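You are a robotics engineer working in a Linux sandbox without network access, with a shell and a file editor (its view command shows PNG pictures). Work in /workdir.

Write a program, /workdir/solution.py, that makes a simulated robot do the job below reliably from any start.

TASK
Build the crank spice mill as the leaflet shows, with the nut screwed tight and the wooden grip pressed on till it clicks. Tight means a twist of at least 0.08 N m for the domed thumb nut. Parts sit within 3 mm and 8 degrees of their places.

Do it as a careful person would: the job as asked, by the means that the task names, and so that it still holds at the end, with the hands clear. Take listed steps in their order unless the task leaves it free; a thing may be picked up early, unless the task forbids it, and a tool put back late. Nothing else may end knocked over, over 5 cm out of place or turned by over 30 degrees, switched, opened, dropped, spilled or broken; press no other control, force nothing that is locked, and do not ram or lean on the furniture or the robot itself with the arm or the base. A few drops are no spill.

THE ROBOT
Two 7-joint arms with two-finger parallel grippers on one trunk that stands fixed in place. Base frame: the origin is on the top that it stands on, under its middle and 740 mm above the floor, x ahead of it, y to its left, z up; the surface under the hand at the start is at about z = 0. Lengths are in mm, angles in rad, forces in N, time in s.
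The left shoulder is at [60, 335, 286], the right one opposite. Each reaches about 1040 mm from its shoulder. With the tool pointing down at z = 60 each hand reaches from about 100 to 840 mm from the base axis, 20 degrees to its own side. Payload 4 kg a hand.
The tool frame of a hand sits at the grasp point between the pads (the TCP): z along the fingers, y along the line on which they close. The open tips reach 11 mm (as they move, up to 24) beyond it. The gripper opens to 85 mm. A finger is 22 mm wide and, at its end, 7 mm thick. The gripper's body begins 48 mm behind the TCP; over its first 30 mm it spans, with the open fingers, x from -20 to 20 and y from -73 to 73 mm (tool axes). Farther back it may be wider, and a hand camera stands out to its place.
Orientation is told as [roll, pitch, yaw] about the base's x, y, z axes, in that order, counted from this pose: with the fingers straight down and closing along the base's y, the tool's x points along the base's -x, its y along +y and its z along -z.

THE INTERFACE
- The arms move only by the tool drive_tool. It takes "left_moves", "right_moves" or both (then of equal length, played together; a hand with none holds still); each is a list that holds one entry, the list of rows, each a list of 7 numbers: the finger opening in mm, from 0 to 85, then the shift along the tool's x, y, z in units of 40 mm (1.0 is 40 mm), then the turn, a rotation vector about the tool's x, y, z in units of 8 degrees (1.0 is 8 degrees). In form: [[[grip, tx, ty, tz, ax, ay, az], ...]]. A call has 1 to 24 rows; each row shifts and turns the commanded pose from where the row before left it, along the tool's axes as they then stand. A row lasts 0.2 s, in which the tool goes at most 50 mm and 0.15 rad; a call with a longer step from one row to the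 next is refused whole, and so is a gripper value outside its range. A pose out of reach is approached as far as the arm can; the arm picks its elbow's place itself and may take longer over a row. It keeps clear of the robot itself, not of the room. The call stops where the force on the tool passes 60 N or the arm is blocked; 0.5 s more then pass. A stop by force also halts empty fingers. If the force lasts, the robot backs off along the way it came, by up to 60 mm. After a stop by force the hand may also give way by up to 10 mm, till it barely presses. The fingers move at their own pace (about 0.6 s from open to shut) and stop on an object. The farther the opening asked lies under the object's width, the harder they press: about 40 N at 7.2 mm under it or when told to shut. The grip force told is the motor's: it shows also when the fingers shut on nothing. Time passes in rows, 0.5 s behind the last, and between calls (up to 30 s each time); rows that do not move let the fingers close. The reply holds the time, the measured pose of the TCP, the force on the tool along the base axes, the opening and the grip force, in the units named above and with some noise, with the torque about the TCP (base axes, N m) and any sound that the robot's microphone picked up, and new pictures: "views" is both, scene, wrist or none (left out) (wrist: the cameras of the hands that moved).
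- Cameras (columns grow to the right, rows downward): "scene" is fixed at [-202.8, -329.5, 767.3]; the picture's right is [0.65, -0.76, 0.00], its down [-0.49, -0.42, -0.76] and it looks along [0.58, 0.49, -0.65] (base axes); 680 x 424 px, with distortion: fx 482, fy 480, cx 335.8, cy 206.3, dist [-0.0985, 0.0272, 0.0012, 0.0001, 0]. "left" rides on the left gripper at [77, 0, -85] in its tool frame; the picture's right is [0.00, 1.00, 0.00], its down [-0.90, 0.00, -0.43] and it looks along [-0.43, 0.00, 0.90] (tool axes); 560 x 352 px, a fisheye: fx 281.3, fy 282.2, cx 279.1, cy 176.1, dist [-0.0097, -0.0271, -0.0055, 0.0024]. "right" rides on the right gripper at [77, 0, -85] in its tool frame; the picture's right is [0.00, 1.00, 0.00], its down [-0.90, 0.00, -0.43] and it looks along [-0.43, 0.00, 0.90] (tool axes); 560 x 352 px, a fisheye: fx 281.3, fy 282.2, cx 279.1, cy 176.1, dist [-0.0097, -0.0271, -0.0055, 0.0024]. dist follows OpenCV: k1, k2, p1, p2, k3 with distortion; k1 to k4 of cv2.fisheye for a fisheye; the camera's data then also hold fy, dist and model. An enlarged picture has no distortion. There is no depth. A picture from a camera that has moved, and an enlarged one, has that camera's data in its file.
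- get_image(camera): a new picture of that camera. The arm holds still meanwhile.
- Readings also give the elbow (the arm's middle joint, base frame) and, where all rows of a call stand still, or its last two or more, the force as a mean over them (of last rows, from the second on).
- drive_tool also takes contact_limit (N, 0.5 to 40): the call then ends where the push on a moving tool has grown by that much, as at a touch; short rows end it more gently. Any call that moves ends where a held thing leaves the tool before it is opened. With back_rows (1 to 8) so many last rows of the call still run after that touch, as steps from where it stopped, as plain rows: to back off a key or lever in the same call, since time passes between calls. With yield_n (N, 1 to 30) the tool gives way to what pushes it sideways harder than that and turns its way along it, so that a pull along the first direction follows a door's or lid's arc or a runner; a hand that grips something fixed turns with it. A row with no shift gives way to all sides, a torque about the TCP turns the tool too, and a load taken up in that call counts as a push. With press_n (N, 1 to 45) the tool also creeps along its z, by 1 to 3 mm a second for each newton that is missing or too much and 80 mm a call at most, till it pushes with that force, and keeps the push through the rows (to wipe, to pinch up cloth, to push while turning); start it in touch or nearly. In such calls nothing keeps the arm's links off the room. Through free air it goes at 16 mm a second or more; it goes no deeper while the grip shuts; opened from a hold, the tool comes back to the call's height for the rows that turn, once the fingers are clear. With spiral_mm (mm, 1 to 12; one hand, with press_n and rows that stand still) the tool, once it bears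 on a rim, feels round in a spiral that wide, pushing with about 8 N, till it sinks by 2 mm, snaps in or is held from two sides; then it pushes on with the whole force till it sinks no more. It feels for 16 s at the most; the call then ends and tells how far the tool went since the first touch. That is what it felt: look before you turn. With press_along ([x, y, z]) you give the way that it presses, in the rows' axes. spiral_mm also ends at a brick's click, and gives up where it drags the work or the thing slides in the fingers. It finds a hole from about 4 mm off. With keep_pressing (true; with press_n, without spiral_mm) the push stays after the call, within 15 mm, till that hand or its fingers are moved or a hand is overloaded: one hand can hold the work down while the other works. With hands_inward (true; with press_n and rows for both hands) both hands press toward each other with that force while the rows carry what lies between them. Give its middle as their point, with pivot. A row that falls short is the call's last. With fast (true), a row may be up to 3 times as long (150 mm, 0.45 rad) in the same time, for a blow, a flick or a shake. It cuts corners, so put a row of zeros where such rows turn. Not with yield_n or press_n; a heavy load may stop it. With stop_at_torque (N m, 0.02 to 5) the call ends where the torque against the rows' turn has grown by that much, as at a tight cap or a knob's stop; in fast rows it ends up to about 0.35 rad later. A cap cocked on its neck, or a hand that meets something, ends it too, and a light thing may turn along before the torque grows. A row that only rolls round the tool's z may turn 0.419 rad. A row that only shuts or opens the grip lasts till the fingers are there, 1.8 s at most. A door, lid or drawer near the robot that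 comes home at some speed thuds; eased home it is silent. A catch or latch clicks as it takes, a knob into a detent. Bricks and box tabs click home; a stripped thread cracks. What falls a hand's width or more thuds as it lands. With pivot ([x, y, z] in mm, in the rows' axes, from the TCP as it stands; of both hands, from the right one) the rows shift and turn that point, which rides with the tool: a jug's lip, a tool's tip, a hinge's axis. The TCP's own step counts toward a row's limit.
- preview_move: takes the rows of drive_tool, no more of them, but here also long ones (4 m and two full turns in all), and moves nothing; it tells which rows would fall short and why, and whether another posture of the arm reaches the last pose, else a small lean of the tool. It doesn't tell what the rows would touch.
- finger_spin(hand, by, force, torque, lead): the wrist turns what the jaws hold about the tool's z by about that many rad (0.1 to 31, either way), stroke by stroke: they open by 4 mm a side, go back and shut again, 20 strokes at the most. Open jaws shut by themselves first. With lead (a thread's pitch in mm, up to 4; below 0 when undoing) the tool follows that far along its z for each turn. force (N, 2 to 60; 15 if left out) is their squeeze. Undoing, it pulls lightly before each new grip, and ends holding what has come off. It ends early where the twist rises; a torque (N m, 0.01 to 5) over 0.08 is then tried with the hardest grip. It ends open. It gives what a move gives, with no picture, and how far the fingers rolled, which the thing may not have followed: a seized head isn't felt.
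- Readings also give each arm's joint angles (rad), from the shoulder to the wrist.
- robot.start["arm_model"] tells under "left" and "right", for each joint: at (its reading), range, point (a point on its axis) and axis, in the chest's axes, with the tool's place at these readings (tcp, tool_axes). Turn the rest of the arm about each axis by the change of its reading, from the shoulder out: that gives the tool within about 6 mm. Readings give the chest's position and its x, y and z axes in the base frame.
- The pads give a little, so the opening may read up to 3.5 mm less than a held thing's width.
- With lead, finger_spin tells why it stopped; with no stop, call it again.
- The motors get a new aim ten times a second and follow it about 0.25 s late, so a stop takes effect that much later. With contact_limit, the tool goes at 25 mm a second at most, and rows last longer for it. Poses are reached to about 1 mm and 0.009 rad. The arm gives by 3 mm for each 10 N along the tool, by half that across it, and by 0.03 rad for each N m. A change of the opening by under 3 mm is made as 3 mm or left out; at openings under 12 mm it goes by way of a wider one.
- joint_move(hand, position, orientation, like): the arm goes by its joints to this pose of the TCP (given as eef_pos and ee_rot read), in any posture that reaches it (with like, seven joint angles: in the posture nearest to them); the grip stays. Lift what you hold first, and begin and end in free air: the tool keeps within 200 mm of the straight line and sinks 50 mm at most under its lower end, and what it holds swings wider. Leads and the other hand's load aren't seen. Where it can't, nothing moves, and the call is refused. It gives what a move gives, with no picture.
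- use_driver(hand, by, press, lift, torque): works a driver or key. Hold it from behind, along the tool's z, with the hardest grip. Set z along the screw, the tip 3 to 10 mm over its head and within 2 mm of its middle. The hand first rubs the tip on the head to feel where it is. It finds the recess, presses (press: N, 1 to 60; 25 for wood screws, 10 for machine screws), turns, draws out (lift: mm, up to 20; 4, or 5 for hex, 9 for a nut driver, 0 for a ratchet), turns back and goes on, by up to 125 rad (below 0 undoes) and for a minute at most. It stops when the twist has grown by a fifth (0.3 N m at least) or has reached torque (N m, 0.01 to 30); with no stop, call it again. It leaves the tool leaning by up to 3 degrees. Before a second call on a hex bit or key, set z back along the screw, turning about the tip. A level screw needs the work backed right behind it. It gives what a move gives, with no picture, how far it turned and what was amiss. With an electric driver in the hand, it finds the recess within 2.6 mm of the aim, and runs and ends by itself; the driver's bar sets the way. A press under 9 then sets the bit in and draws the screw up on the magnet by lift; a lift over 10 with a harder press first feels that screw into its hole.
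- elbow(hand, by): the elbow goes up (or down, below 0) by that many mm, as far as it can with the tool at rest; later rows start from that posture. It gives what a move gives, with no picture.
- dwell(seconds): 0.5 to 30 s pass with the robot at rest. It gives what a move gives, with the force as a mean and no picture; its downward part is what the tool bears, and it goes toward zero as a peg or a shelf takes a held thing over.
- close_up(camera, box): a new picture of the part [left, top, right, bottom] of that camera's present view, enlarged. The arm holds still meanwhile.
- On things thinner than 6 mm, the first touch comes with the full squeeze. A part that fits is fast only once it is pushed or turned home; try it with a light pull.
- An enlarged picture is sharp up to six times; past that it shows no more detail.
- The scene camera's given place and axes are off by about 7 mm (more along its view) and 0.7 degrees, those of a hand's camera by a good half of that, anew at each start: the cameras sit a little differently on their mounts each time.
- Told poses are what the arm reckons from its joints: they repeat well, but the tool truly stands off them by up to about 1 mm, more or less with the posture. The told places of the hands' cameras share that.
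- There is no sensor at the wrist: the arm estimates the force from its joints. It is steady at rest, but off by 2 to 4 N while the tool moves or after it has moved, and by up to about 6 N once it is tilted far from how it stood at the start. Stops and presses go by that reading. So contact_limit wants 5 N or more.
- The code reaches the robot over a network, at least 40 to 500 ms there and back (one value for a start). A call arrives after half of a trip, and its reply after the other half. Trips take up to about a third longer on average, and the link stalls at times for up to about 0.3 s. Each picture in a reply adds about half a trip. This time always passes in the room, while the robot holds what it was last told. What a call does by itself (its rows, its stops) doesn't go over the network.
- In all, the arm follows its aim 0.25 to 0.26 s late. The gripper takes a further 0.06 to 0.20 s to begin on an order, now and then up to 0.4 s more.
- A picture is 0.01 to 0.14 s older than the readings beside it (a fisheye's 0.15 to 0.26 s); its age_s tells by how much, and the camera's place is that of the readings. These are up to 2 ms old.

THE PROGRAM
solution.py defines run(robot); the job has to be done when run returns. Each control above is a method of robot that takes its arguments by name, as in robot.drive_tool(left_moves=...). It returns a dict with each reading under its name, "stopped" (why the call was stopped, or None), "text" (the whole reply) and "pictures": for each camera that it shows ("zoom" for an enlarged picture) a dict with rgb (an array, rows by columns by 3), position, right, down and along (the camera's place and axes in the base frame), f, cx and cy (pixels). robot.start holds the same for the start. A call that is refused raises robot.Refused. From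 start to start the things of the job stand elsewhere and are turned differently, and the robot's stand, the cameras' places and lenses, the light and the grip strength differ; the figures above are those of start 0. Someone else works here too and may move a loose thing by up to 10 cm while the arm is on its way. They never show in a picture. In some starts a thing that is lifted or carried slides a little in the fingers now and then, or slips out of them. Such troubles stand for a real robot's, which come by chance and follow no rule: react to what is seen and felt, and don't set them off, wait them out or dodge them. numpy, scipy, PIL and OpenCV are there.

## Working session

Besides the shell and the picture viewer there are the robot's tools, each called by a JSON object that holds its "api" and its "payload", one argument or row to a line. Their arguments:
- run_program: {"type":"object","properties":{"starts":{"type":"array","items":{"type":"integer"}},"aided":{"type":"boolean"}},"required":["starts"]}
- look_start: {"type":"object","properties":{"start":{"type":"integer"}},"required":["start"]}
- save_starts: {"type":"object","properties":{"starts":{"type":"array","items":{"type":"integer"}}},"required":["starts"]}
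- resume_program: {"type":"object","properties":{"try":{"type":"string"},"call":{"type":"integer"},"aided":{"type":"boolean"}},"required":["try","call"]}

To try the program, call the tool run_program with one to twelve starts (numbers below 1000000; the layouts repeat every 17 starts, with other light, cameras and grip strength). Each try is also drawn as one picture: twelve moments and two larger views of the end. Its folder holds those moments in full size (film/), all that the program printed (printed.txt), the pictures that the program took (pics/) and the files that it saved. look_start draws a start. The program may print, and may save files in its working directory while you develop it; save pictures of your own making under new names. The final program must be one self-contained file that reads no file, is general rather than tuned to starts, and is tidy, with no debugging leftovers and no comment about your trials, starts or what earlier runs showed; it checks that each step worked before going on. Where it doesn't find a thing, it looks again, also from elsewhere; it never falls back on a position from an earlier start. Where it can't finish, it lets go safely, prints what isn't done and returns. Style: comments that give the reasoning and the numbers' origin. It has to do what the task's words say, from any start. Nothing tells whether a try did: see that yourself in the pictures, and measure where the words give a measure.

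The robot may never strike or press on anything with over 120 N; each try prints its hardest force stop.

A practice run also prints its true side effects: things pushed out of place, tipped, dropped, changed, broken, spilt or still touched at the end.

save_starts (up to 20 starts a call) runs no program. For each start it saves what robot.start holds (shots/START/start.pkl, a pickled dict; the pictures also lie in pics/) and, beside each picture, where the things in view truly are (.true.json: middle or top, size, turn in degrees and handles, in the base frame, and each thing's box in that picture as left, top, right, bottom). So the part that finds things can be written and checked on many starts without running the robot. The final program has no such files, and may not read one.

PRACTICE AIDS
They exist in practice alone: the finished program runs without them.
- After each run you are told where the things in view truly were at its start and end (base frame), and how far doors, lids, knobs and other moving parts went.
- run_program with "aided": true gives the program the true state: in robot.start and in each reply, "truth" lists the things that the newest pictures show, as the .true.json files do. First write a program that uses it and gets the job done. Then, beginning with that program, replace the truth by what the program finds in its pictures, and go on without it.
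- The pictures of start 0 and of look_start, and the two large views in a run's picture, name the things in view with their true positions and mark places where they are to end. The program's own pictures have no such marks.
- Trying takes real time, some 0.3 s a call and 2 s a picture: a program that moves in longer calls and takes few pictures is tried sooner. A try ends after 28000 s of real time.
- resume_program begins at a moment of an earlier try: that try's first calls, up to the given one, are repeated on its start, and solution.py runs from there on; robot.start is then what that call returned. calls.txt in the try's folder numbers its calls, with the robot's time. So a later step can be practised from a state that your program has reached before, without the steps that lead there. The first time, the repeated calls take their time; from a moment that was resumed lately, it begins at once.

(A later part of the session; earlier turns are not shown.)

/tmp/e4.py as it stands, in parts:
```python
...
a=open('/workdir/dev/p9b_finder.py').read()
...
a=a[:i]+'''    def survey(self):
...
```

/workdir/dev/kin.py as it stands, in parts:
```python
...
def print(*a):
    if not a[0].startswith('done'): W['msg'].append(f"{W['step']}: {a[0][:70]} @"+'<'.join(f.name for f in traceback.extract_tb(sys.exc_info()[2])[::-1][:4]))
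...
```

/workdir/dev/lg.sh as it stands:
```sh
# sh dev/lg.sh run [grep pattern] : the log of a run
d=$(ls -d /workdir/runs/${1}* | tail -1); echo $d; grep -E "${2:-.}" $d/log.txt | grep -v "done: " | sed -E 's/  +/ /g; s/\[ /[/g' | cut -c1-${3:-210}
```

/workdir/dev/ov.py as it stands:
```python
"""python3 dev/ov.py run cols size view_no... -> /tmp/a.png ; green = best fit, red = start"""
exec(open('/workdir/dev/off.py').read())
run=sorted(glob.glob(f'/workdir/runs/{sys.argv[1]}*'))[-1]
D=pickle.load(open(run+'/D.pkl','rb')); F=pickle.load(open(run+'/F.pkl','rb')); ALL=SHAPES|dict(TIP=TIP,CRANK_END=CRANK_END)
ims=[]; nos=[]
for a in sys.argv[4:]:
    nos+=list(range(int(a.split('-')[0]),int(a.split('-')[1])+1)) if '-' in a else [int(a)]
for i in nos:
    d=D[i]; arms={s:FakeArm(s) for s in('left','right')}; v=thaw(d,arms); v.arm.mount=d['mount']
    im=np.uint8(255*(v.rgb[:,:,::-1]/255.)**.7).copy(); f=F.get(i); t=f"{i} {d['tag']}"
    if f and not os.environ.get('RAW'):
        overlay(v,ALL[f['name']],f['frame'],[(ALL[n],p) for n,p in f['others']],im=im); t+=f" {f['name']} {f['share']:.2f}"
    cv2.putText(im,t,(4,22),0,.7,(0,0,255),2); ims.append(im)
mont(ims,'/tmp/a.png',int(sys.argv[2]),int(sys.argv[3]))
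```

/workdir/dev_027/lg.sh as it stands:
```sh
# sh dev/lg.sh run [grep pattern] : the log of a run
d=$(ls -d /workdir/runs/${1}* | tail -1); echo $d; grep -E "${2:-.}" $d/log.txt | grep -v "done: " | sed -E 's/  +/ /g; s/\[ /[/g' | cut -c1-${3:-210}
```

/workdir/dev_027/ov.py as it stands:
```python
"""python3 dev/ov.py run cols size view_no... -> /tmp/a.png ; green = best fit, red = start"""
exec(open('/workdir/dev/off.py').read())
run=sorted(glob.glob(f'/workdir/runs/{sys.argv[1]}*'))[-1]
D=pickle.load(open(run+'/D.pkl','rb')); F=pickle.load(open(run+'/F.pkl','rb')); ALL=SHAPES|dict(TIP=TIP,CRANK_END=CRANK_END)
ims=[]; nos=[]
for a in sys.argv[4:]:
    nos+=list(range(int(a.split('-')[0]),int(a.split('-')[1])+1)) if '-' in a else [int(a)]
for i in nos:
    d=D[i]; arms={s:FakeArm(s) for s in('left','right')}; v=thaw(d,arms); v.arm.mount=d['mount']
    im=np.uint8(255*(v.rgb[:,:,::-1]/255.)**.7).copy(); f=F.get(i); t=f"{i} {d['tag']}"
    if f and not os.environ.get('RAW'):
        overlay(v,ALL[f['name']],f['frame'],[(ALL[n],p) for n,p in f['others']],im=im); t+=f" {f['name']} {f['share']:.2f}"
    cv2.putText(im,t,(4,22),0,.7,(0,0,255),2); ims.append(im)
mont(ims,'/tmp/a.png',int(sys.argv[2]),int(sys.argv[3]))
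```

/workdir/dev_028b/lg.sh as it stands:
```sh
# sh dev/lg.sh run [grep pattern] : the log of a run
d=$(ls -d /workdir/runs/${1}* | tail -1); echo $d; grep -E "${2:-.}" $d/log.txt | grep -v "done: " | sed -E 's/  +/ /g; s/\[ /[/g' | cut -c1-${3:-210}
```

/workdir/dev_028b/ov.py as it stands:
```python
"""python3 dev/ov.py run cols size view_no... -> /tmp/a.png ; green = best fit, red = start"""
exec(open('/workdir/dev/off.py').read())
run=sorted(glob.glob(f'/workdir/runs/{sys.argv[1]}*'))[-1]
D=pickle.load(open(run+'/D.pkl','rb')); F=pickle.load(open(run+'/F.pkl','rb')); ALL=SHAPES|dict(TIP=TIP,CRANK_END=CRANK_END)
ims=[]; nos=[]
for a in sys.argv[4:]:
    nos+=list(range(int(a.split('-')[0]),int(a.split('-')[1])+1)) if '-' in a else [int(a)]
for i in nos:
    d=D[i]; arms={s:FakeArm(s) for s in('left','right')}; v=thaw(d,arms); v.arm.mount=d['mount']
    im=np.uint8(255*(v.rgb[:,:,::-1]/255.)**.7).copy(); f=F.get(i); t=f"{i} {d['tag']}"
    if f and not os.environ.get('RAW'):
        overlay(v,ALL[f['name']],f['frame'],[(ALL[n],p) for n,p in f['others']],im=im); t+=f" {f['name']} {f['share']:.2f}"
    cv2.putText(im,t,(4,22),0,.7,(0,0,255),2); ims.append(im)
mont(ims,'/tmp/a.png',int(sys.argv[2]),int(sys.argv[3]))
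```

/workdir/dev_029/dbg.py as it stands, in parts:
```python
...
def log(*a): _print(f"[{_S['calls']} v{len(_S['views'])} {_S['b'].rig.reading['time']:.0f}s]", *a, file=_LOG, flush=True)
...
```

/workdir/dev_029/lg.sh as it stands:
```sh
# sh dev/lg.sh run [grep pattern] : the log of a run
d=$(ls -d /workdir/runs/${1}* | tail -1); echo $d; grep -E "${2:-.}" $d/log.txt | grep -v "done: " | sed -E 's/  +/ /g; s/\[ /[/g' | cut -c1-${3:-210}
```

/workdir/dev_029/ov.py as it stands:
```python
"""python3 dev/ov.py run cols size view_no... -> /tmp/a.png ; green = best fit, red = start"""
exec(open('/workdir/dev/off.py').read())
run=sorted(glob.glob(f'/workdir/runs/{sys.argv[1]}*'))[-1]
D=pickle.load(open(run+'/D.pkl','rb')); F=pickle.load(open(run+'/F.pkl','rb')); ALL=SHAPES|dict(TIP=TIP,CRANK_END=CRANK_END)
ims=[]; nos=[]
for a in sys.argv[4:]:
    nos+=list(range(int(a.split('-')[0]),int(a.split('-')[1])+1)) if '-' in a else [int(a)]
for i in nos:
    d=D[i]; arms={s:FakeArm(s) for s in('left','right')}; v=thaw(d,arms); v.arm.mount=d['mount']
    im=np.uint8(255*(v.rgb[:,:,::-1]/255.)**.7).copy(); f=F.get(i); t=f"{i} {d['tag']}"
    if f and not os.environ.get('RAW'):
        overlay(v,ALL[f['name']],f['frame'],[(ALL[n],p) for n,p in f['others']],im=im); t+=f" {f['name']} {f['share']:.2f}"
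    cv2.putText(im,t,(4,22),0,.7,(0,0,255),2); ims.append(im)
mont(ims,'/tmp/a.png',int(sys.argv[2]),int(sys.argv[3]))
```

View /tmp/a.png

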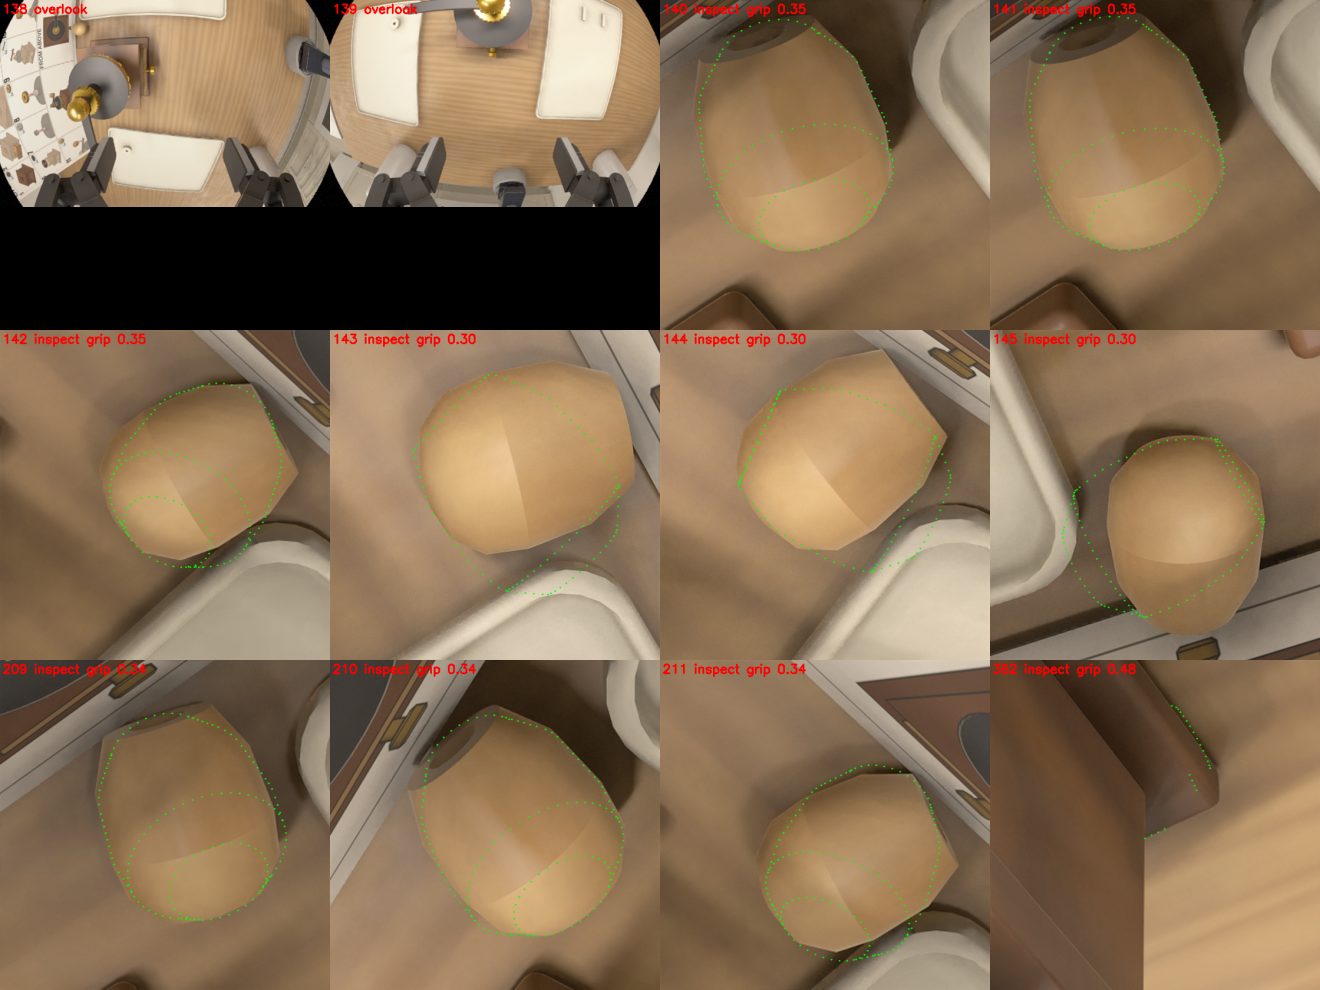

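```bash
cd /workdir; for d in runs/02[6-9]*; do grep -H -E "SLID|left the tool|slipped" $d/log.txt | grep -v "trouble\|SHORT" | sed -E 's/  +/ /g; s/\[ /[/g; s/runs.//; s/.log.txt//' | cut -c1-190; done; ls runs | wc -l; ls runs | cut -c1-3 | uniq -c | tr '\n' ' '
```

```text
027_start1:[472 v104 849s] check nut 0.66 SLID [0. 0.2 -6.2][-0.2 0.4 0. ] TRUE d[1. 0.2 1.2] yaw 60 tilt 0
027_start12:[152 v52 337s] check drawer 0.37 SLID [-0.4 -3.6 -3. ][-4.4 -0.1 0.3] TRUE d[0. -0.3 -11.3] yaw -89 tilt 0
027_start12:[286 v79 631s] check ring burr 0.66 SLID [0.2 0.4 -0.6][-0.2 -0.6 0. ] TRUE d[0.8 0.7 0.3] yaw -90 tilt 1
027_start12:[325 v86 690s] check spindle 0.49 SLID [0.5 -0.1 -3.4][0.1 -0.2 -0.3] TRUE d[0. 0.5 -0.8] yaw -15 tilt 0
027_start2:[238 v64 454s] check hopper 0.65 SLID [-1.5 1.5 -1.2][1.2 1.2 0. ] TRUE d[-0.5 0. 0.5] yaw 180 tilt 2
027_start3:[254 v69 479s] check hopper 0.67 SLID [-0.1 -0.5 0.8][-0.7 0.3 0.2] TRUE d[-0.6 0.1 -0.4] yaw 117 tilt 1
027_start3:[363 v87 650s] check setting ring 0.73 SLID [0.1 0.1 -4.7][0.1 0.1 0. ] TRUE d[0.5 -0.2 0.4] yaw -105 tilt 0
027_start3:[516 v110 1104s] check grip 0.56 SLID [-1.6 0.3 5.5][0.6 2. 0. ] TRUE d[0.3 -1. 0.5] yaw 149 tilt 5
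027_start5:[169 v56 352s] check drawer 0.42 SLID [-0.4 -0. 0.8][-0.3 0.7 -0.2] TRUE d[0.1 0.4 -6. ] yaw -179 tilt 3
027_start5:[198 v61 400s] check drawer 0.59 SLID [0.3 -0.1 0.6][1. -0.5 -0.2] TRUE d[0.6 0.2 -1.5] yaw -89 tilt 0
027_start5:[279 v74 558s] check ring burr 0.69 SLID [0.2 -2.4 -0.1][-7.3 -1.1 -0.1] TRUE d[-1.6 1.4 -0.3] yaw -105 tilt 7
027_start6:[258 v70 544s] check hopper 0.68 SLID [1.4 1.1 -1.1][0.9 -1. 0. ] TRUE d[-0.4 -0.9 0.5] yaw -89 tilt 1
027_start6:[415 v95 841s] check crank 0.66 SLID [-0.4 0.5 -2. ][1. 0.3 -0.7] TRUE d[0.7 0.1 -0.1] yaw 83 tilt 1
027_start6:[458 v103 918s] check nut 0.7 SLID [-0. -0.1 0.5][-5. -0.5 0. ] TRUE d[-1. -1. -1.] yaw -152 tilt 0
028_start14:[159 v53 344s] check ring burr 0.7 SLID [0.6 -0.6 -0.9][0.1 -0.8 -0.1] TRUE d[-0.4 -0.5 0.3] yaw -120 tilt 1
028_start14:[452 v106 842s] check nut 0.64 SLID [-0. -0.1 -3.8][3. -0.9 -0. ] TRUE d[0.1 0.7 1. ] yaw -150 tilt 0
028_start19:[516 v119 906s] check nut 0.66 SLID [-0.5 -0.8 -0.2][-4.5 2.4 -0.1] TRUE d[-0.4 -1.1 -0.4] yaw -105 tilt 0
028_start22:[671 v201 1484s] check drawer 0.66 SLID [-0. 1.1 -5.8][3.2 -0.1 -0.1] TRUE d[-0.8 -1. 0.7] yaw -150 tilt 3
028_start25:[235 v71 512s] check ring burr 0.53 SLID [-1. -0. -0.9][0.4 0.4 0. ] TRUE d[0.8 0.7 0.2] yaw -172 tilt 1
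028_start29:[121 v47 289s] STOP drive_tool stopped in row 9 (left hand): the held thing left the tool; the commanded pose is now the measured one
029_start34:[288 v76 564s] check hopper 0.7 SLID [1.1 0.2 0.9][0.4 -0.4 -0.1] TRUE d[-0.3 -0.1 -0.5] yaw -123 tilt 1
029_start34:[407 v94 791s] check setting ring 0.72 SLID [0.1 0.1 -2.5][-0. -0.4 0. ] TRUE d[0.8 0.1 0.7] yaw 45 tilt 0
029_start35:[144 v48 330s] check drawer 0.55 SLID [0.1 -0.7 -0.4][-4. -0.3 0. ] TRUE d[-0.8 -0.5 -0.6] yaw -99 tilt 4
029_start35:[146 v49 332s] check drawer 0.67 SLID [0.1 -0.7 -0.4][-3.9 -0.2 -0.1] TRUE d[-1.5 -1.1 -0.6] yaw -99 tilt 0
029_start38:[528 v120 1112s] check crank 0.63 SLID [-0.4 0. -0.6][0.6 4.4 0.3] TRUE d[0.6 -0.1 -0.5] yaw 96 tilt 5
029_start38:[639 v135 1495s] STOP drive_tool stopped in row 4 (right hand): the held thing left the tool; the commanded pose is now the measured one
029_start39:[276 v73 615s] check spindle 0.59 SLID [1.1 0.2 -0.2][0. -0.4 0. ] TRUE d[0.9 -1.2 0.8] yaw -31 tilt 1
029_start41:[242 v65 463s] check ring burr 0.4 SLID [4. -0.2 0.9][-0.4 -9.6 0. ] TRUE d[-1.3 -2.2 0.5] yaw 124 tilt 12
029_start41:[253 v67 479s] check ring burr 0.32 SLID [-1.2 -0.3 -0.9][-0.3 3.3 0. ] TRUE d[-0.5 -5. 1.1] yaw 136 tilt 11
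029_start41:[315 v82 614s] STOP drive_tool stopped in row 4 (left hand): the held thing left the tool; the commanded pose is now the measured one
029_start41:[405 v101 761s] check cover 0.76 SLID [0. -0. -6.5][0. -0. 0.] TRUE d[-0.1 -0.2 0.5] yaw 30 tilt 0
029_start41:[407 v102 764s] STOP drive_tool stopped in row 5 (right hand): the held thing left the tool; the commanded pose is now the measured one
029_start42:[135 v50 318s] check drawer 0.63 SLID [0.1 0.7 -3.2][1.7 -0.5 0.1] TRUE d[-0.6 0.5 0.1] yaw -180 tilt 2
029_start43:[292 v74 601s] check hopper 0.67 SLID [0. -0.5 0.6][-0.6 0.2 0.1] TRUE d[0.1 0.7 -0.3] yaw -135 tilt 0
029_start43:[331 v80 664s] check cover 0.68 SLID [0.4 0.4 -4.4][0.2 -0.1 -0. ] TRUE d[-0. 0.4 0.4] yaw -150 tilt 0
029_start43:[402 v91 791s] STOP drive_tool stopped in row 4 (right hand): the held thing left the tool; the commanded pose is now the measured one
029_start44:[149 v48 329s] check drawer 0.59 SLID [-0.2 0.6 -17.1][3.8 0.4 0. ] TRUE d[-0.2 -0.7 0.5] yaw -98 tilt 4
029_start44:[151 v49 331s] check drawer 0.46 SLID [-0.1 0.8 -17.1][4. 0.1 -0. ] TRUE d[-0.2 -0.9 0.4] yaw -98 tilt 1
029_start44:[308 v73 640s] check hopper 0.35 SLID [0.4 0.5 0.1][1.6 -0.2 0.4] TRUE d[2.1 1.5 -1.8] yaw -94 tilt 5
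029_start44:[327 v75 675s] check hopper 0.37 SLID [2.9 2.2 -1.1][3. -2.8 0. ] TRUE d[2.1 -0.7 -1. ] yaw -169 tilt 4
029_start44:[371 v82 766s] check hopper 0.56 SLID [3. 3. -1.1][2.8 -3.1 -0.2] TRUE d[-0.6 1. -1.1] yaw 41 tilt 4
029_start45:[137 v48 308s] check drawer 0.58 SLID [0.2 0.3 -1.3][1. -0.4 0.1] TRUE d[0.1 -0.2 1.1] yaw 150 tilt 0
029_start49:[461 v105 835s] check crank 0.7 SLID [0.1 -0. 0.3][-0.1 1.9 -0.3] TRUE d[-0.8 -0.1 -1.1] yaw 60 tilt 2
029_start49:[567 v124 1020s] STOP drive_tool stopped in row 4 (right hand): the held thing left the tool; the commanded pose is now the measured one
75
      1 002       1 003       1 004       1 005       1 006       1 007       1 008       1 009       1 010       1 011       1 012       1 013       1 014       1 015       1 016       1 017       1 018       3 019       7 020       7 021       1 022       1 023       1 024       1 025       1 026      12 027      12 028      12 029 
```

```bash
cd /workdir; for s in 41 43 49; do sh dev/lg.sh 029_start$s "." 200 | grep -B7 -A6 -m1 -E "left the tool|slipped"; echo; done
```

```text
[289 v77 578s] entry [0.73] [401.8 97. 0. ][0. 0. -91.2] TRUE d[0.2 0. -0. ] yaw -91 tilt 0
[292 v77 587s] lower False [401.8 97.2 68.2][-0. -0.2 -75. ] F [-1.5 -1.1 1. ]
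[292 v77 587s] release ring burr [401.8 97.2 68.2][-0. -0.2 -75. ]
[294 v77 590s] STEP 4 real 767s
[300 v80 597s] inspect left spindle True [0.65] [476. 280.7 5. ][0. 0. -1.3] TRUE d[0. -0.7 -0.3] yaw -90 tilt 0
[300 v80 597s] grasp spindle left cost 0.0 [476. 280.7 155.6][-180. 0. -91.3] open 20.9 strain 0.0
[314 v82 613s] held spindle w 6.1 [0.57] [476.4 281.2 4. ][0. -0.3 -1.5] J [-0.1 0.4 0. 1.8 -0. 0.9 -1.5] TRUE d[0. -0.6 -0.6] yaw -90 tilt 0
[315 v82 614s] STOP drive_tool stopped in row 4 (left hand): the held thing left the tool; the commanded pose is now the measured one
[315 v82 614s] SHORT left [-0.1 0.4 0. 1.8 -0. 0.9 -1.5] model [-0.1 0.4 0. 1.8 -0. 0.9 -1.5] goal [476.7 278.4 178.4][-180. 0.2 -91.8] [-0.1 0.4 0. 1.8 -0. 0.9 -1.5] time: 614.5 | left joints allow a
[315 v82 614s] trouble: the left hand fell 3 mm and 0.01 rad short (stopped in row 4 (left hand): the held thing left the tool; the commanded pose is now the measured one)
[315 v82 614s] at arrived < go < pick < fetch < put_on < stack < attempt [('left', '[475.3 280.1 180.6][-180. 0.2 -91.4]', 0.0), ('right', '[383.5 -387.8 247.6][-179.7 -0. -10.2]', 85.1)]
[315 v82 614s] load spindle [476. 280.9 30. ][0.4 -0.3 -1.4] TRUE d[0.5 -0.5 -25.3] yaw -86 tilt 0
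[315 v82 614s] landing spindle [476. 280.9 5. ][0.4 -0.3 -1.4] TRUE d[0.5 -0.5 -0.3] yaw -86 tilt 0
[324 v86 634s] inspect left spindle True [0.62] [476.1 280.4 5. ][0. 0. -0.7] TRUE d[-0.1 -0.4 -0.3] yaw -86 tilt 0

[380 v87 751s] lower False [402.6 -93.5 176.8][0.2 -0.1 -75.3] F [-1.1 -0.7 -0.9]
[386 v87 760s] lower True [402.5 -93.9 156.2][-0.1 0. -74.7] F [-2.8 -0.8 0. ]
[386 v87 760s] release collar [402.5 -93.9 156.2][-0.1 0. -74.7]
[388 v87 763s] STEP 8 real 951s
[395 v89 782s] inspect right setting ring True [0.7 0.72] [361.8 -333.8 4. ][0. 0. 0.] TRUE d[1.2 0.8 0. ] yaw -89 tilt 0
[395 v89 782s] grasp setting ring right cost 0.0 [361.8 -333.8 28.6][-180. 0. -120.] open 50 strain 0.07
[401 v91 790s] held setting ring w 36.0 [0.74] [361.2 -334.1 5.1][-0.2 0.1 0. ] J [0.2 0.6 0.3 2.3 -0.6 0.3 -1.5] TRUE d[0.3 0.2 0.1] yaw -89 tilt 0
[402 v91 791s] STOP drive_tool stopped in row 4 (right hand): the held thing left the tool; the commanded pose is now the measured one
[402 v91 791s] SHORT right [0.3 0.5 0.4 2.3 -0.5 0.4 -1.6] model [-0. 0.5 0. 2.3 -0. 0.3 -2.1] goal [362. -333.5 53.6][-180. 0. -120.] [-0. 0.5 0. 2.3 0. 0.3 -2.1] time: 791.4 | right joints allow a t
[402 v91 791s] trouble: the right hand fell 1 mm and 0.00 rad short (stopped in row 4 (right hand): the held thing left the tool; the commanded pose is now the measured one)
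[402 v91 791s] at arrived < go < pick < fetch < put_on < stack < attempt [('left', '[298.1 560.1 246.5][-179.9 -0.1 44.3]', 18.5), ('right', '[361.3 -333.6 54.1][-180. 0.2 -120. ]', 11.5)]
[402 v91 791s] load setting ring [361.4 -333.2 29.5][0.1 -0.1 -0. ] TRUE d[0.6 0.2 -25.5] yaw -88 tilt 0
[402 v91 791s] landing setting ring [361.4 -333.2 4.5][0.1 -0.1 -0. ] TRUE d[0.6 0.2 -0.5] yaw -88 tilt 0
[412 v94 819s] inspect right setting ring True [0.67 0.7 0.72] [360.8 -333.4 4.2][0.3 0.2 11.5] TRUE d[1.2 0.4 -0.2] yaw -88 tilt 0

[536 v118 964s] lower True [409.4 93.6 178.1][0.1 -0.1 56.2] F [-2.2 -0.7 1. ]
[542 v118 972s] release crank [408. 92.8 179. ][0. 0. 95.8]
[544 v118 975s] STEP 10 real 1251s
[552 v120 995s] crank [0.61 0.69] [408.5 93.5 180. ][0.6 7.2 94.8] TRUE d[-0.3 -0. -1. ] yaw 95 tilt 8 TRUE d[-0.5 -0.1 0. ] yaw -90 tilt 0 TRUE d[0.3 0.6 0.5] yaw 15 tilt 0
[558 v122 1009s] inspect right nut True [0.48 0.6 ] [400.5 -193.6 4. ][0. 0. 0.] TRUE d[0.5 0.6 0. ] yaw -90 tilt 0
[558 v122 1009s] grasp nut right cost 0.0 [400.5 -193.6 29.5][180. 0. -90.] open 38.3 strain 0.0
[566 v124 1018s] held nut w 24.0 [0.67] [400.2 -193.2 3.8][-2.4 -0.2 -0.1] J [0.6 0.6 0.3 2.1 -0.4 0.4 -1.6] TRUE d[0.8 0.1 -0. ] yaw -90 tilt 0
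[567 v124 1020s] STOP drive_tool stopped in row 4 (right hand): the held thing left the tool; the commanded pose is now the measured one
[567 v124 1020s] SHORT right [0.6 0.6 0.3 2.1 -0.4 0.5 -1.6] model [0.4 0.6 0. 2.1 0. 0.5 -2. ] goal [401.9 -192.5 55.7][-179.8 0. -90.3] [0.4 0.6 0. 2.1 0. 0.5 -2. ] time: 1019.7 | right joints allow
[567 v124 1020s] trouble: the right hand fell 3 mm and 0.00 rad short (stopped in row 4 (right hand): the held thing left the tool; the commanded pose is now the measured one)
[567 v124 1020s] at arrived < go < pick < fetch < put_on < screw_nut_on < attempt [('left', '[296.4 560.6 244.3][180. -0.1 44.1]', 23.1), ('right', '[399.7 -192.3 54.4][-179.8 0. -90.1]', 0.0)]
[567 v124 1020s] load nut [399.5 -192.3 28.9][-0. -0.2 -0.1] TRUE d[4.5 -1.7 -24.9] yaw -90 tilt 0
[567 v124 1020s] landing nut [399.5 -192.3 4.9][-0. -0.2 -0.1] TRUE d[4.5 -1.7 -0.9] yaw -90 tilt 0
[573 v126 1034s] crank [0.58 0.6 ] [408.7 93.4 180.2][-0.2 7.2 94.7] TRUE d[-0.4 0.1 -1.3] yaw 95 tilt 8 TRUE d[4.5 -1.7 -0.9] yaw -90 tilt 0 TRUE d[0.3 0.6 0.5] yaw 15 tilt 0
```

```bash
cd /workdir; cat runs/02[7-9]*/log.txt | grep HEARD | sed 's/.*HEARD//' | sort | uniq -c; for s in 34 39 42; do sh dev/lg.sh 029_start$s "." 420 | grep -B3 -A3 -E "no free way|119 mm|mm and .* short \(no reason" | head -24; echo; done
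```

```text
     17  ['heard: snap']
      1  ['heard: thud']
[423 v95 815s] STEP 9 real 1117s
[432 v98 832s] inspect right crank True [0.63 0.54 0.57] [471.8 -84.2 16.5][-19.4 10.4 -67.9] TRUE d[0.5 -0.4 1.3] yaw -68 tilt 23
[432 v98 832s] grasp crank right cost 0.73 [493.3 -113.4 35.7][-159.1 -23.9 107. ] open 26.6 strain 0.0
[432 v98 832s] trouble: the right hand has no free way
[432 v98 832s] at find_way < cross < travel < grasp < pick < fetch < put_on < stack < attempt [('left', '[296.5 559.3 245.9][180. -0.2 44.1]', 28.9), ('right', '[474.1 -111.3 130.6][179.8 0.2 164.9]', 85.2)]
[439 v101 872s] inspect right crank True [0.62 0.56 0.58] [471.8 -84.3 16.7][-19.6 10.3 -67.9] TRUE d[0.5 -0.2 1.1] yaw -68 tilt 23
[439 v101 872s] grasp crank right cost 0.73 [493.3 -113.5 35.9][-158.9 -23.8 106.9] open 26.6 strain 0.0
[439 v101 872s] trouble: the right hand has no free way
[439 v101 872s] at find_way < cross < travel < grasp < pick < fetch < put_on < stack < attempt [('left', '[296.5 559.3 245.8][180. -0.2 44.1]', 28.9), ('right', '[473.5 -111.6 132.5][179.6 0.1 164.9]', 85.2)]
[449 v104 926s] inspect left crank True [0.68 0.67 0.73] [472. -84. 18.][-21.1 10.9 -68. ] TRUE d[0.1 -0.6 0.3] yaw -68 tilt 23
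[449 v104 926s] grasp crank left cost 1.04 [497.7 -122. 34.7][159.3 -2.5 -62.9] open 26.6 strain 0.0

[486 v112 1045s] lower False [183. 152.7 0.7][0. 0. -150.] F [2.5 0.6 4.9]
[486 v112 1045s] release crank [183. 152.7 0.7][0. 0. -150.]
[490 v112 1059s] SHORT right [2.4 0.7 1.5 1.7 2.4 -1.3 -3.1] model [1.5 0.3 0. 1.7 0.1 1. -0.7] goal [111.1 108.5 118.2][180. 0. 30.] [1.5 0.5 0. 1.8 0. 0.8 -0.9] time: 1058.7 | right hand out of reach, approached as far as the arm can: row 20 (row 20: the arm would meet the robot's body; short by 1.0 mm and 0.07 rad) | right joints allow a turn about the tool's z of: [0.0, -6.283]
[490 v112 1059s] trouble: the right hand fell 119 mm and 0.30 rad short (out of reach)
[490 v112 1059s] at arrived < go < cross < travel < face < look < inspect < locate < pick < fetch < put_on < stack < attempt [('left', '[297.1 560.7 243.6][179.8 -0.2 44.1]', 85.2), ('right', '[114.3 105.9 236.7][179.7 -6.1 46. ]', 85.2)]
[493 v112 1072s] swung right [0.2 0.1 0.1 1.9 -0. 1.1 0. ]
[501 v115 1088s] inspect right crank True [0.72 0.77 0.7 ] [180.5 150.9 0.1][0.8 -0.1 -149.2] TRUE d[-0.3 -1.4 -0.1] yaw -149 tilt 0

[423 v102 993s] STEP 6 real 1068s
[423 v102 993s] STEP 7 real 1068s
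[424 v102 998s] SHORT right [0.6 0.4 0.1 1.5 -0. 1.2 1.1] model [0.5 0.4 0. 1.5 -0. 1.2 1. ] goal [465.6 -115.2 240.3][180. 0. 86.2] [0.5 0.4 0. 1.6 0. 1.2 1. ] time: 998.2 | right joints allow a turn about the tool's z of: [5.061, -2.967]
[426 v102 1002s] trouble: the right hand fell 9 mm and 0.00 rad short (no reason given)
[426 v102 1002s] at arrived < go < cross < park < attempt [('left', '[298.4 560.1 252.4][-179.9 0.1 44.1]', 84.8), ('right', '[466.4 -115.3 249.3][-179.9 -0.1 86.2]', 85.3)]
```

```bash
cd /workdir; sh dev/lg.sh 029_start44 "." 230 | sed -n '/STEP 5/,/STEP 6/p'; sh dev/lg.sh 029_start41 "." 230 | sed -n '/STEP 3/,/STEP 4/p'
```

```text
[284 v68 600s] STEP 5 real 740s
[289 v70 610s] inspect left hopper True [0.64 0.7 ] [360.9 176.2 4. ][0. 0. 0.] TRUE d[0. -0.2 0. ] yaw -81 tilt 0
[289 v70 610s] grasp hopper left cost 0.0 [329.1 144.4 51.2][-161.1 0. -45. ] open 21.7 strain 0.0
[305 v72 631s] held hopper w 6.5 [0.59] [360.9 176.6 4.5][-0.1 0.3 -0.3] J [-1.2 0.6 -0.4 2.3 -0.3 0.4 0.3] TRUE d[-0.2 -1. -0.3] yaw -80 tilt 0
[308 v73 640s] check hopper 0.35 SLID [0.4 0.5 0.1][1.6 -0.2 0.4] TRUE d[2.1 1.5 -1.8] yaw -94 tilt 5
[309 v74 640s] entry [0.52] [400. -141.6 0. ][0. 0. -90.] TRUE d[0. 0.6 -0. ] yaw -90 tilt 0
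[316 v74 653s] lower False [398.8 -141.3 102.4][0.2 0. -14.9] F [0.4 0.6 2.9]
[322 v74 660s] lower True [399.5 -141.7 102. ][-0.2 0.1 -14.8] F [0.3 -1.3 -0.1]
[323 v74 661s] lower True [401.3 -140. 102.3][0.2 0.1 -14.8] F [-1.3 -1.6 0.7]
[324 v74 662s] lower True [401.3 -140.1 102.2][0.2 0.1 -14.8] F [-1.8 -0.7 1.3]
[325 v74 666s] trouble: the hopper catches 16.2 mm over its seat
[325 v74 666s] at sink < put_on < stack < attempt [('left', '[361.8 -162.1 256.4][-162.3 -0.8 -60.2]', 5.1), ('right', '[297. -560. 244.2][-179.8 -0. -44. ]', 62.9)]
[325 v74 666s] load hopper [401.1 -140. 208.4][0.2 0.1 -14.8] TRUE d[1.9 1.1 -2.4] yaw -94 tilt 4
[327 v75 675s] check hopper 0.37 SLID [2.9 2.2 -1.1][3. -2.8 0. ] TRUE d[2.1 -0.7 -1. ] yaw -169 tilt 4
[329 v75 680s] lower True [239.6 -110.9 1.7][0. -0. -90.2] F [0.4 -1. -0.3]
[329 v75 680s] release hopper [239.6 -110.9 1.7][0. -0. -90.2]
[338 v77 705s] inspect right hopper True [0.66 0.56] [241.1 -111.8 0. ][0. 0. -90.2] TRUE d[-0.1 -0.2 0. ] yaw -169 tilt 0
[338 v77 705s] grasp hopper right cost 0.0 [209.4 -79.8 47.2][161.1 0. 44.8] open 21.7 strain 0.0
[347 v79 719s] held hopper w 6.1 [0.63] [241. -111.9 0.5][-0.4 -0.5 -90.3] J [1.5 0.6 0.2 2.2 0.4 0.5 -0.9] TRUE d[-0.3 -0.7 -0.5] yaw -169 tilt 0
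[350 v80 728s] check hopper 0.63 TRUE d[-0.2 -0.4 -0.5] yaw 161 tilt 1
[351 v81 728s] entry [0.53] [399.7 -141.9 0. ][0. 0. -90.2] TRUE d[0.3 0.9 -0. ] yaw -90 tilt 0
[358 v81 740s] lower False [400.2 -140.5 101.9][-0.1 0.1 -119.8] F [-1. -1.5 1.8]
[364 v81 747s] lower True [399.4 -142.7 101.6][0.1 0.1 -120.1] F [-0.6 -1.1 0.6]
[365 v81 748s] lower True [398.7 -144. 101.9][-0.1 -0.1 -120.2] F [-1.1 -2.2 -0.2]
[366 v81 750s] lower True [398.6 -143.7 101.8][-0.2 -0. -120.2] F [-0.8 -2.3 -0.6]
[367 v81 753s] trouble: the hopper catches 15.8 mm over its seat
[367 v81 753s] at sink < put_on < stack < attempt [('left', '[296.3 559.9 244.6][180. 0.1 44.1]', 18.1), ('right', '[387.4 -99.1 255.5][161.2 0.1 14.8]', 5.5)]
[367 v81 753s] load hopper [399.1 -142.1 208.2][-0.2 -0. -120.2] TRUE d[-0.2 -2.8 -1.2] yaw 161 tilt 4
[371 v82 766s] check hopper 0.56 SLID [3. 3. -1.1][2.8 -3.1 -0.2] TRUE d[-0.6 1. -1.1] yaw 41 tilt 4
[373 v82 770s] lower True [210.4 -111.6 0.8][0.2 -0.1 120. ] F [-0.7 -2.3 0.5]
[373 v82 770s] release hopper [210.4 -111.6 0.8][0.2 -0.1 120. ]
[380 v84 782s] inspect right hopper True [0.73 0.65] [210. -110.9 0. ][0. 0. 120.] TRUE d[0. -0.2 0. ] yaw 41 tilt 0
[380 v84 782s] grasp hopper right cost 0.0 [253.4 -122.5 47.2][161.1 0. -105. ] open 21.7 strain 0.0
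[387 v86 793s] held hopper w 6.1 [0.68] [209.6 -110.6 0.3][-0.3 -0.4 120.1] J [0.8 0.6 0.3 2.2 -0.6 0.7 -1.8] TRUE d[0.4 0. -0.3] yaw 41 tilt 0
[391 v87 806s] check hopper 0.61 TRUE d[0.2 -0. -0.9] yaw 161 tilt 0
[392 v88 806s] entry [0.57] [399.2 -141.6 0. ][0. 0. -90.] TRUE d[0.8 0.6 -0. ] yaw -90 tilt 0
[394 v88 813s] lower False [399.5 -140.8 101.9][0.1 0.1 -119.8] F [-0.4 -0.4 0.4]
[400 v88 820s] lower True [399.9 -141.1 96.5][0.5 -0.1 -119.6] F [0.9 -0.8 1.2]
[401 v88 823s] lower True [399.2 -141. 86.3][0.1 -0.3 -120.2] F [0.2 -1.1 1.5]
[401 v88 823s] release hopper [399.2 -141. 86.3][0.1 -0.3 -120.2]
[403 v88 826s] STEP 6 real 1059s
[206 v58 405s] STEP 3 real 517s
[212 v60 421s] inspect left ring burr True [0.59 0.6 ] [168. 340.7 0. ][0. 0. 0.] TRUE d[0. -0.7 0. ] yaw -129 tilt 0
[212 v60 421s] grasp ring burr left cost 0.65 [173.6 340.7 43.3][180. 37.2 -0. ] open 67 strain 0.15
[224 v62 436s] held ring burr w 51.1 [0.45] [166.5 340.5 -0.2][0. 0.6 0.2] J [-0.2 0.7 -0.3 2.4 0.2 0.7 -0.3] TRUE d[1.5 0.6 0.4] yaw -129 tilt 0
[228 v63 445s] check ring burr 0.48 TRUE d[0. -2.1 -0. ] yaw 126 tilt 0
[229 v64 445s] entry [0.46] [402. 96.9 0. ][0. 0. -91.2] TRUE d[0. 0.1 -0. ] yaw -91 tilt 0
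[236 v64 455s] lower True [401.9 97.8 84.7][0.2 0.5 -105. ] F [-2.2 1.2 -1.7]
[237 v64 456s] lower True [401.9 96.6 83.9][0.2 0.2 -105. ] F [-1.7 -0.2 -2.2]
[238 v64 458s] lower True [402.3 97.8 83.1][0.3 0.2 -105.1] F [-0.8 0.9 -0.9]
[239 v64 459s] trouble: the ring burr catches 15.1 mm over its seat
[239 v64 459s] at sink < put_on < stack < attempt [('left', '[400.3 90.7 139.5][-179.7 37.5 -104.8]', 50.7), ('right', '[384.2 -387.4 245.8][-179.9 0. -10.1]', 85.1)]
[239 v64 459s] load ring burr [402.1 97.2 96.2][0.2 0.3 -105. ] TRUE d[-2. -3.2 0.8] yaw 124 tilt 12
[242 v65 463s] check ring burr 0.4 SLID [4. -0.2 0.9][-0.4 -9.6 0. ] TRUE d[-1.3 -2.2 0.5] yaw 124 tilt 12
[243 v66 463s] entry [0.36] [402.1 97. 0. ][0. 0. -91.2] TRUE d[-0.1 -0. -0. ] yaw -91 tilt 0
[247 v66 470s] lower True [402. 97.1 84.5][-0. -0. -105.2] F [-0.5 -0.3 -1.7]
[248 v66 471s] lower True [402.5 96.3 84.4][0.1 -0. -105.2] F [-1.2 0. 0.5]
[249 v66 473s] lower True [402.2 96.7 84.3][0.1 -0. -105.2] F [-0.4 -0.4 0. ]
[250 v66 474s] trouble: the ring burr catches 16.3 mm over its seat
[250 v66 474s] at sink < put_on < stack < attempt [('left', '[399.7 87.1 136.9][-179.4 46.8 -104.7]', 50.4), ('right', '[384.2 -387.4 245.9][-179.9 0. -10.1]', 85.1)]
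[250 v66 474s] load ring burr [402.1 96.3 95.5][-0. -0. -105.1] TRUE d[-1.2 -3.3 0.5] yaw 122 tilt 12
[253 v67 479s] check ring burr 0.32 SLID [-1.2 -0.3 -0.9][-0.3 3.3 0. ] TRUE d[-0.5 -5. 1.1] yaw 136 tilt 11
[255 v67 483s] lower True [240.4 66.5 4.4][0. 0.4 -90. ] F [-0.5 -0.6 -1. ]
[255 v67 483s] release ring burr [240.4 66.5 4.4][0. 0.4 -90. ]
[262 v69 506s] inspect left ring burr False [0.16 0.15] [239.4 65.2 0. ][0. 0. -90.] TRUE d[-1.4 -18.2 0. ] yaw 136 tilt 0
[262 v69 506s] the ring burr is not where it was
[262 v69 506s] seek ring burr
[276 v73 543s] inspect left ring burr True [0.72 0.67] [238.1 47. 0. ][0. 0. 0.] TRUE d[-0.1 -0. 0. ] yaw 136 tilt 0
[276 v73 543s] grasp ring burr left cost 0.0 [238.1 47. 40.8][180. 0. 45.] open 67 strain 0.0
[285 v75 571s] held ring burr w 52.1 [0.71] [238.3 46.8 0.1][-0.3 0.6 -0.2] J [-1.2 0.6 -0.3 2.2 0.4 0.4 1.4] TRUE d[-0.4 0. -0. ] yaw 136 tilt 0
[288 v76 578s] check ring burr 0.71 TRUE d[-0.3 -0.3 0.5] yaw 61 tilt 1
[289 v77 578s] entry [0.73] [401.8 97. 0. ][0. 0. -91.2] TRUE d[0.2 0. -0. ] yaw -91 tilt 0
[292 v77 587s] lower False [401.8 97.2 68.2][-0. -0.2 -75. ] F [-1.5 -1.1 1. ]
[292 v77 587s] release ring burr [401.8 97.2 68.2][-0. -0.2 -75. ]
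[294 v77 590s] STEP 4 real 767s
```

```bash
cd /workdir; sh dev/lg.sh 029_start39 "grasp|held|STEP|SHORT|trouble" 170 | tail -32 | head -24; grep -h -E "trouble: the .* catches|release (ring|spindle|hopper|cover|collar|setting|crank|nut|grip)" runs/02[7-9]*/log.txt | grep -A1 catches | cut -c1-110 | grep -v "^--"; python3 - <<'EOF'
import glob,re
import numpy as np
n=0
for d in sorted(glob.glob('/workdir/runs/029*')):
    for l in open(d+'/log.txt'):
        m=re.search(r' J \[([^\]]*)\]',l)
        if m:
            q=np.array([float(x) for x in re.findall(r'-?\d+\.?\d*',m.group(1))]); n+=1
            if abs(q[4])>1.2 or q[5]<0.15 or abs(q[2])>0.8: print(d[-11:],l[:40],q)
print(n)
EOF
```

```text
[261 v70 591s] grasp spindle left cost 0.25 [376. 376.9 157.6][-180. 14.3 -85.6] open 20.9 strain 0.0
[273 v72 607s] held spindle w 6.0 [0.62] [374.8 381.1 5.1][0.4 0.3 4.3] J [0.1 0.3 0.3 2.1 -0.5 0.8 -1. ] TRUE d[0.8 -1.2 0.4] yaw -87 tilt 0
[292 v74 640s] STEP 5 real 805s
[297 v76 651s] grasp hopper left cost 0.0 [336.8 448.2 51.2][161.1 0. -135. ] open 21.7 strain 0.0
[305 v78 664s] held hopper w 7.2 [0.73] [304.2 480.8 4.3][0.4 -0.1 -0. ] J [0.4 0.6 0.3 2.2 -0.7 0.7 -1.9] TRUE d[1.7 -0.4 0.2] yaw -89 tilt 0
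[324 v80 701s] STEP 6 real 883s
[344 v86 759s] grasp cover right cost 0.0 [196.3 -71.6 42.9][180. 0. 120.] open 39 strain 0.19
[357 v88 778s] held cover w 24.0 [0.67] [196.5 -72.1 3.8][0. 0. 0.] J [1. 0.5 -0.1 2.3 0.2 0.3 0.8] TRUE d[-0.5 -1. -0.1] yaw -88 tilt 0
[382 v90 821s] STEP 7 real 1037s
[398 v96 871s] grasp collar right cost 0.0 [301.4 21.3 30.1][180. 0. 135.] open 33 strain 0.0
[415 v98 912s] held collar w 17.3 [0.84] [301.5 20.9 4.3][-0. -0.1 0. ] J [0.9 0.7 -0.1 1.9 0.2 0.5 1.2] TRUE d[-0.8 -0.7 0.1] yaw -90 tilt 0
[434 v100 948s] STEP 8 real 1205s
[439 v102 958s] grasp setting ring right cost 0.0 [301.8 -34.1 28.6][180. 0. 120.] open 50 strain 0.0
[448 v104 970s] held setting ring w 36.0 [0.76] [301.7 -33.5 5.3][1.1 0.4 -0.1] J [0.9 0.6 -0. 2.1 0. 0.4 1.2] TRUE d[-1.1 -0.8 -0.3] yaw -90 tilt 0
[467 v106 1002s] STEP 9 real 1278s
[474 v109 1015s] grasp crank right cost 1.62 [194.1 92.3 32.9][178.3 8.5 87.7] open 21.0 strain 0.0
[480 v111 1027s] held crank w 6.0 [0.63] [272.1 71.7 6.5][43.5 1.7 177.7] J [1.4 0.8 0.2 1.7 -0.1 0.8 0.3] TRUE d[-0.7 -1.5 -0. ] yaw 178 tilt 46
[490 v112 1059s] SHORT right [2.4 0.7 1.5 1.7 2.4 -1.3 -3.1] model [1.5 0.3 0. 1.7 0.1 1. -0.7] goal [111.1 108.5 118.2][180. 0. 30.] [1.5 0.5 0. 1.8 0. 0.8 -0.9] time: 1
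[490 v112 1059s] trouble: the right hand fell 119 mm and 0.30 rad short (out of reach)
[501 v115 1088s] grasp crank right cost 0.64 [142.5 128.7 24.8][179.2 0.1 30.8] open 26.6 strain 0.0
[515 v117 1110s] held crank w 12.0 [0.7] [180.7 150.7 0.2][-0.5 -0.1 -149.4] J [1.4 0.8 0. 1.8 -0. 0.6 -0.8] TRUE d[-0.7 -1. -0.3] yaw -149 tilt 0
[536 v119 1149s] STEP 10 real 1441s
[548 v123 1178s] grasp nut left cost 0.0 [301.9 -91.6 29.5][180. 0. 60.] open 38.3 strain 0.0
[561 v125 1196s] held nut w 24.0 [0.63] [302.3 -91.6 3.2][2.2 -1.5 -0. ] J [-1. 0.8 0.1 1.7 -0.1 0.7 2.2] TRUE d[-1.4 -1.6 0.1] yaw -90 tilt 0
[276 v73 554s] trouble: the ring burr catches 16.6 mm over its seat
[287 v75 570s] release ring burr [330.5 190.1  68.8][   0.1    0.1 -104.7]
[239 v64 459s] trouble: the ring burr catches 15.1 mm over its seat
[250 v66 474s] trouble: the ring burr catches 16.3 mm over its seat
[255 v67 483s] release ring burr [240.4  66.5   4.4][  0.    0.4 -90. ]
[325 v74 666s] trouble: the hopper catches 16.2 mm over its seat
[329 v75 680s] release hopper [ 239.6 -110.9    1.7][  0.   -0.  -90.2]
[367 v81 753s] trouble: the hopper catches 15.8 mm over its seat
[373 v82 770s] release hopper [ 210.4 -111.6    0.8][  0.2  -0.1 120. ]
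029_start46 [353 v91 745s] held collar w 17.3 [0.83] [-0.4  0.6  0.2  2.2  0.3  0.1  2.2]
122
```

```bash
cd /workdir; cat /tmp/c1.py; export OMP_NUM_THREADS=1; python3 dev/ov.py 029_start44 3 440 71 72 74 && cp /tmp/a.png /tmp/b.png; python3 dev/ov.py 029_start41 3 440 61 62 64; python3 -c "
import cv2,numpy as np
cv2.imwrite('/tmp/a.png',np.vstack([cv2.imread('/tmp/b.png'),cv2.imread('/tmp/a.png')]))"
```

```text
exec(open('/workdir/dev/off.py').read())
import re
def nums(s): return np.array([float(x) for x in re.findall(r'-?\d+\.?\d*', s)])
def fr(a,b): return pose(Rotation.from_euler('xyz',np.radians(nums(b))).as_matrix(), nums(a))
for d in sorted(glob.glob(f'/workdir/runs/{sys.argv[1]}*'))[int(sys.argv[2])::2]:
    D=pickle.load(open(d+'/D.pkl','rb')); out=[]
    for l in open(d+'/log.txt'):
        m=re.match(r'\[\d+ v(\d+) \d+s\] (held|check) (.*?) (w |\d)',l)
        if not m: continue
        no=int(m[1])-1; name=m[3]
        if name=='body': continue
        arms={k:FakeArm(k) for k in('left','right')}; v=thaw(D[no],arms); arm=v.arm; arm.mount=D[no]['mount']
        br=re.findall(r'\[([^\]]*)\]',l)
        if m[2]=='held':
            load=Load(arm,name,fr(br[2],br[3]),v); d0=nums(l.split('TRUE d')[1].split(']')[0])
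        else:
            old=load.taken@fr(br[1],br[2]) if 'SLID' in l else load.taken
            true=carry(v.tool@old,load.shape.middle)+nums(l.split('TRUE d')[1].split(']')[0])
            load.arm=arm; arm.zoom=lambda *a: v
            t=time.time(); sh=[]
            f0=load.fitted
            load.fitted=lambda *a: (lambda f:(sh.append(f.share),f)[1])(f0(*a))
            try: load.check()
            except Trouble as e: out.append(f'{name} TROUBLE'); continue
            finally: del load.fitted
            err=true-carry(load.frame,load.shape.middle)
            if load.hold is not load.taken or np.abs(err).max()>1.5 or max(sh)<.8*load.seen.share: out.append(f"  v{no} {name} {load.seen.share:.2f}>{max(sh):.2f} slid {np.round(carry(load.frame,load.shape.middle)-carry(v.tool@load.taken,load.shape.middle),1)} tilt {np.degrees(tilt(load.frame)):.0f}/{l.split()[-1]} err {np.round(err,1)} {time.time()-t:.1f}s")
    print(d[-11:],*out,sep='\n',flush=True)
```

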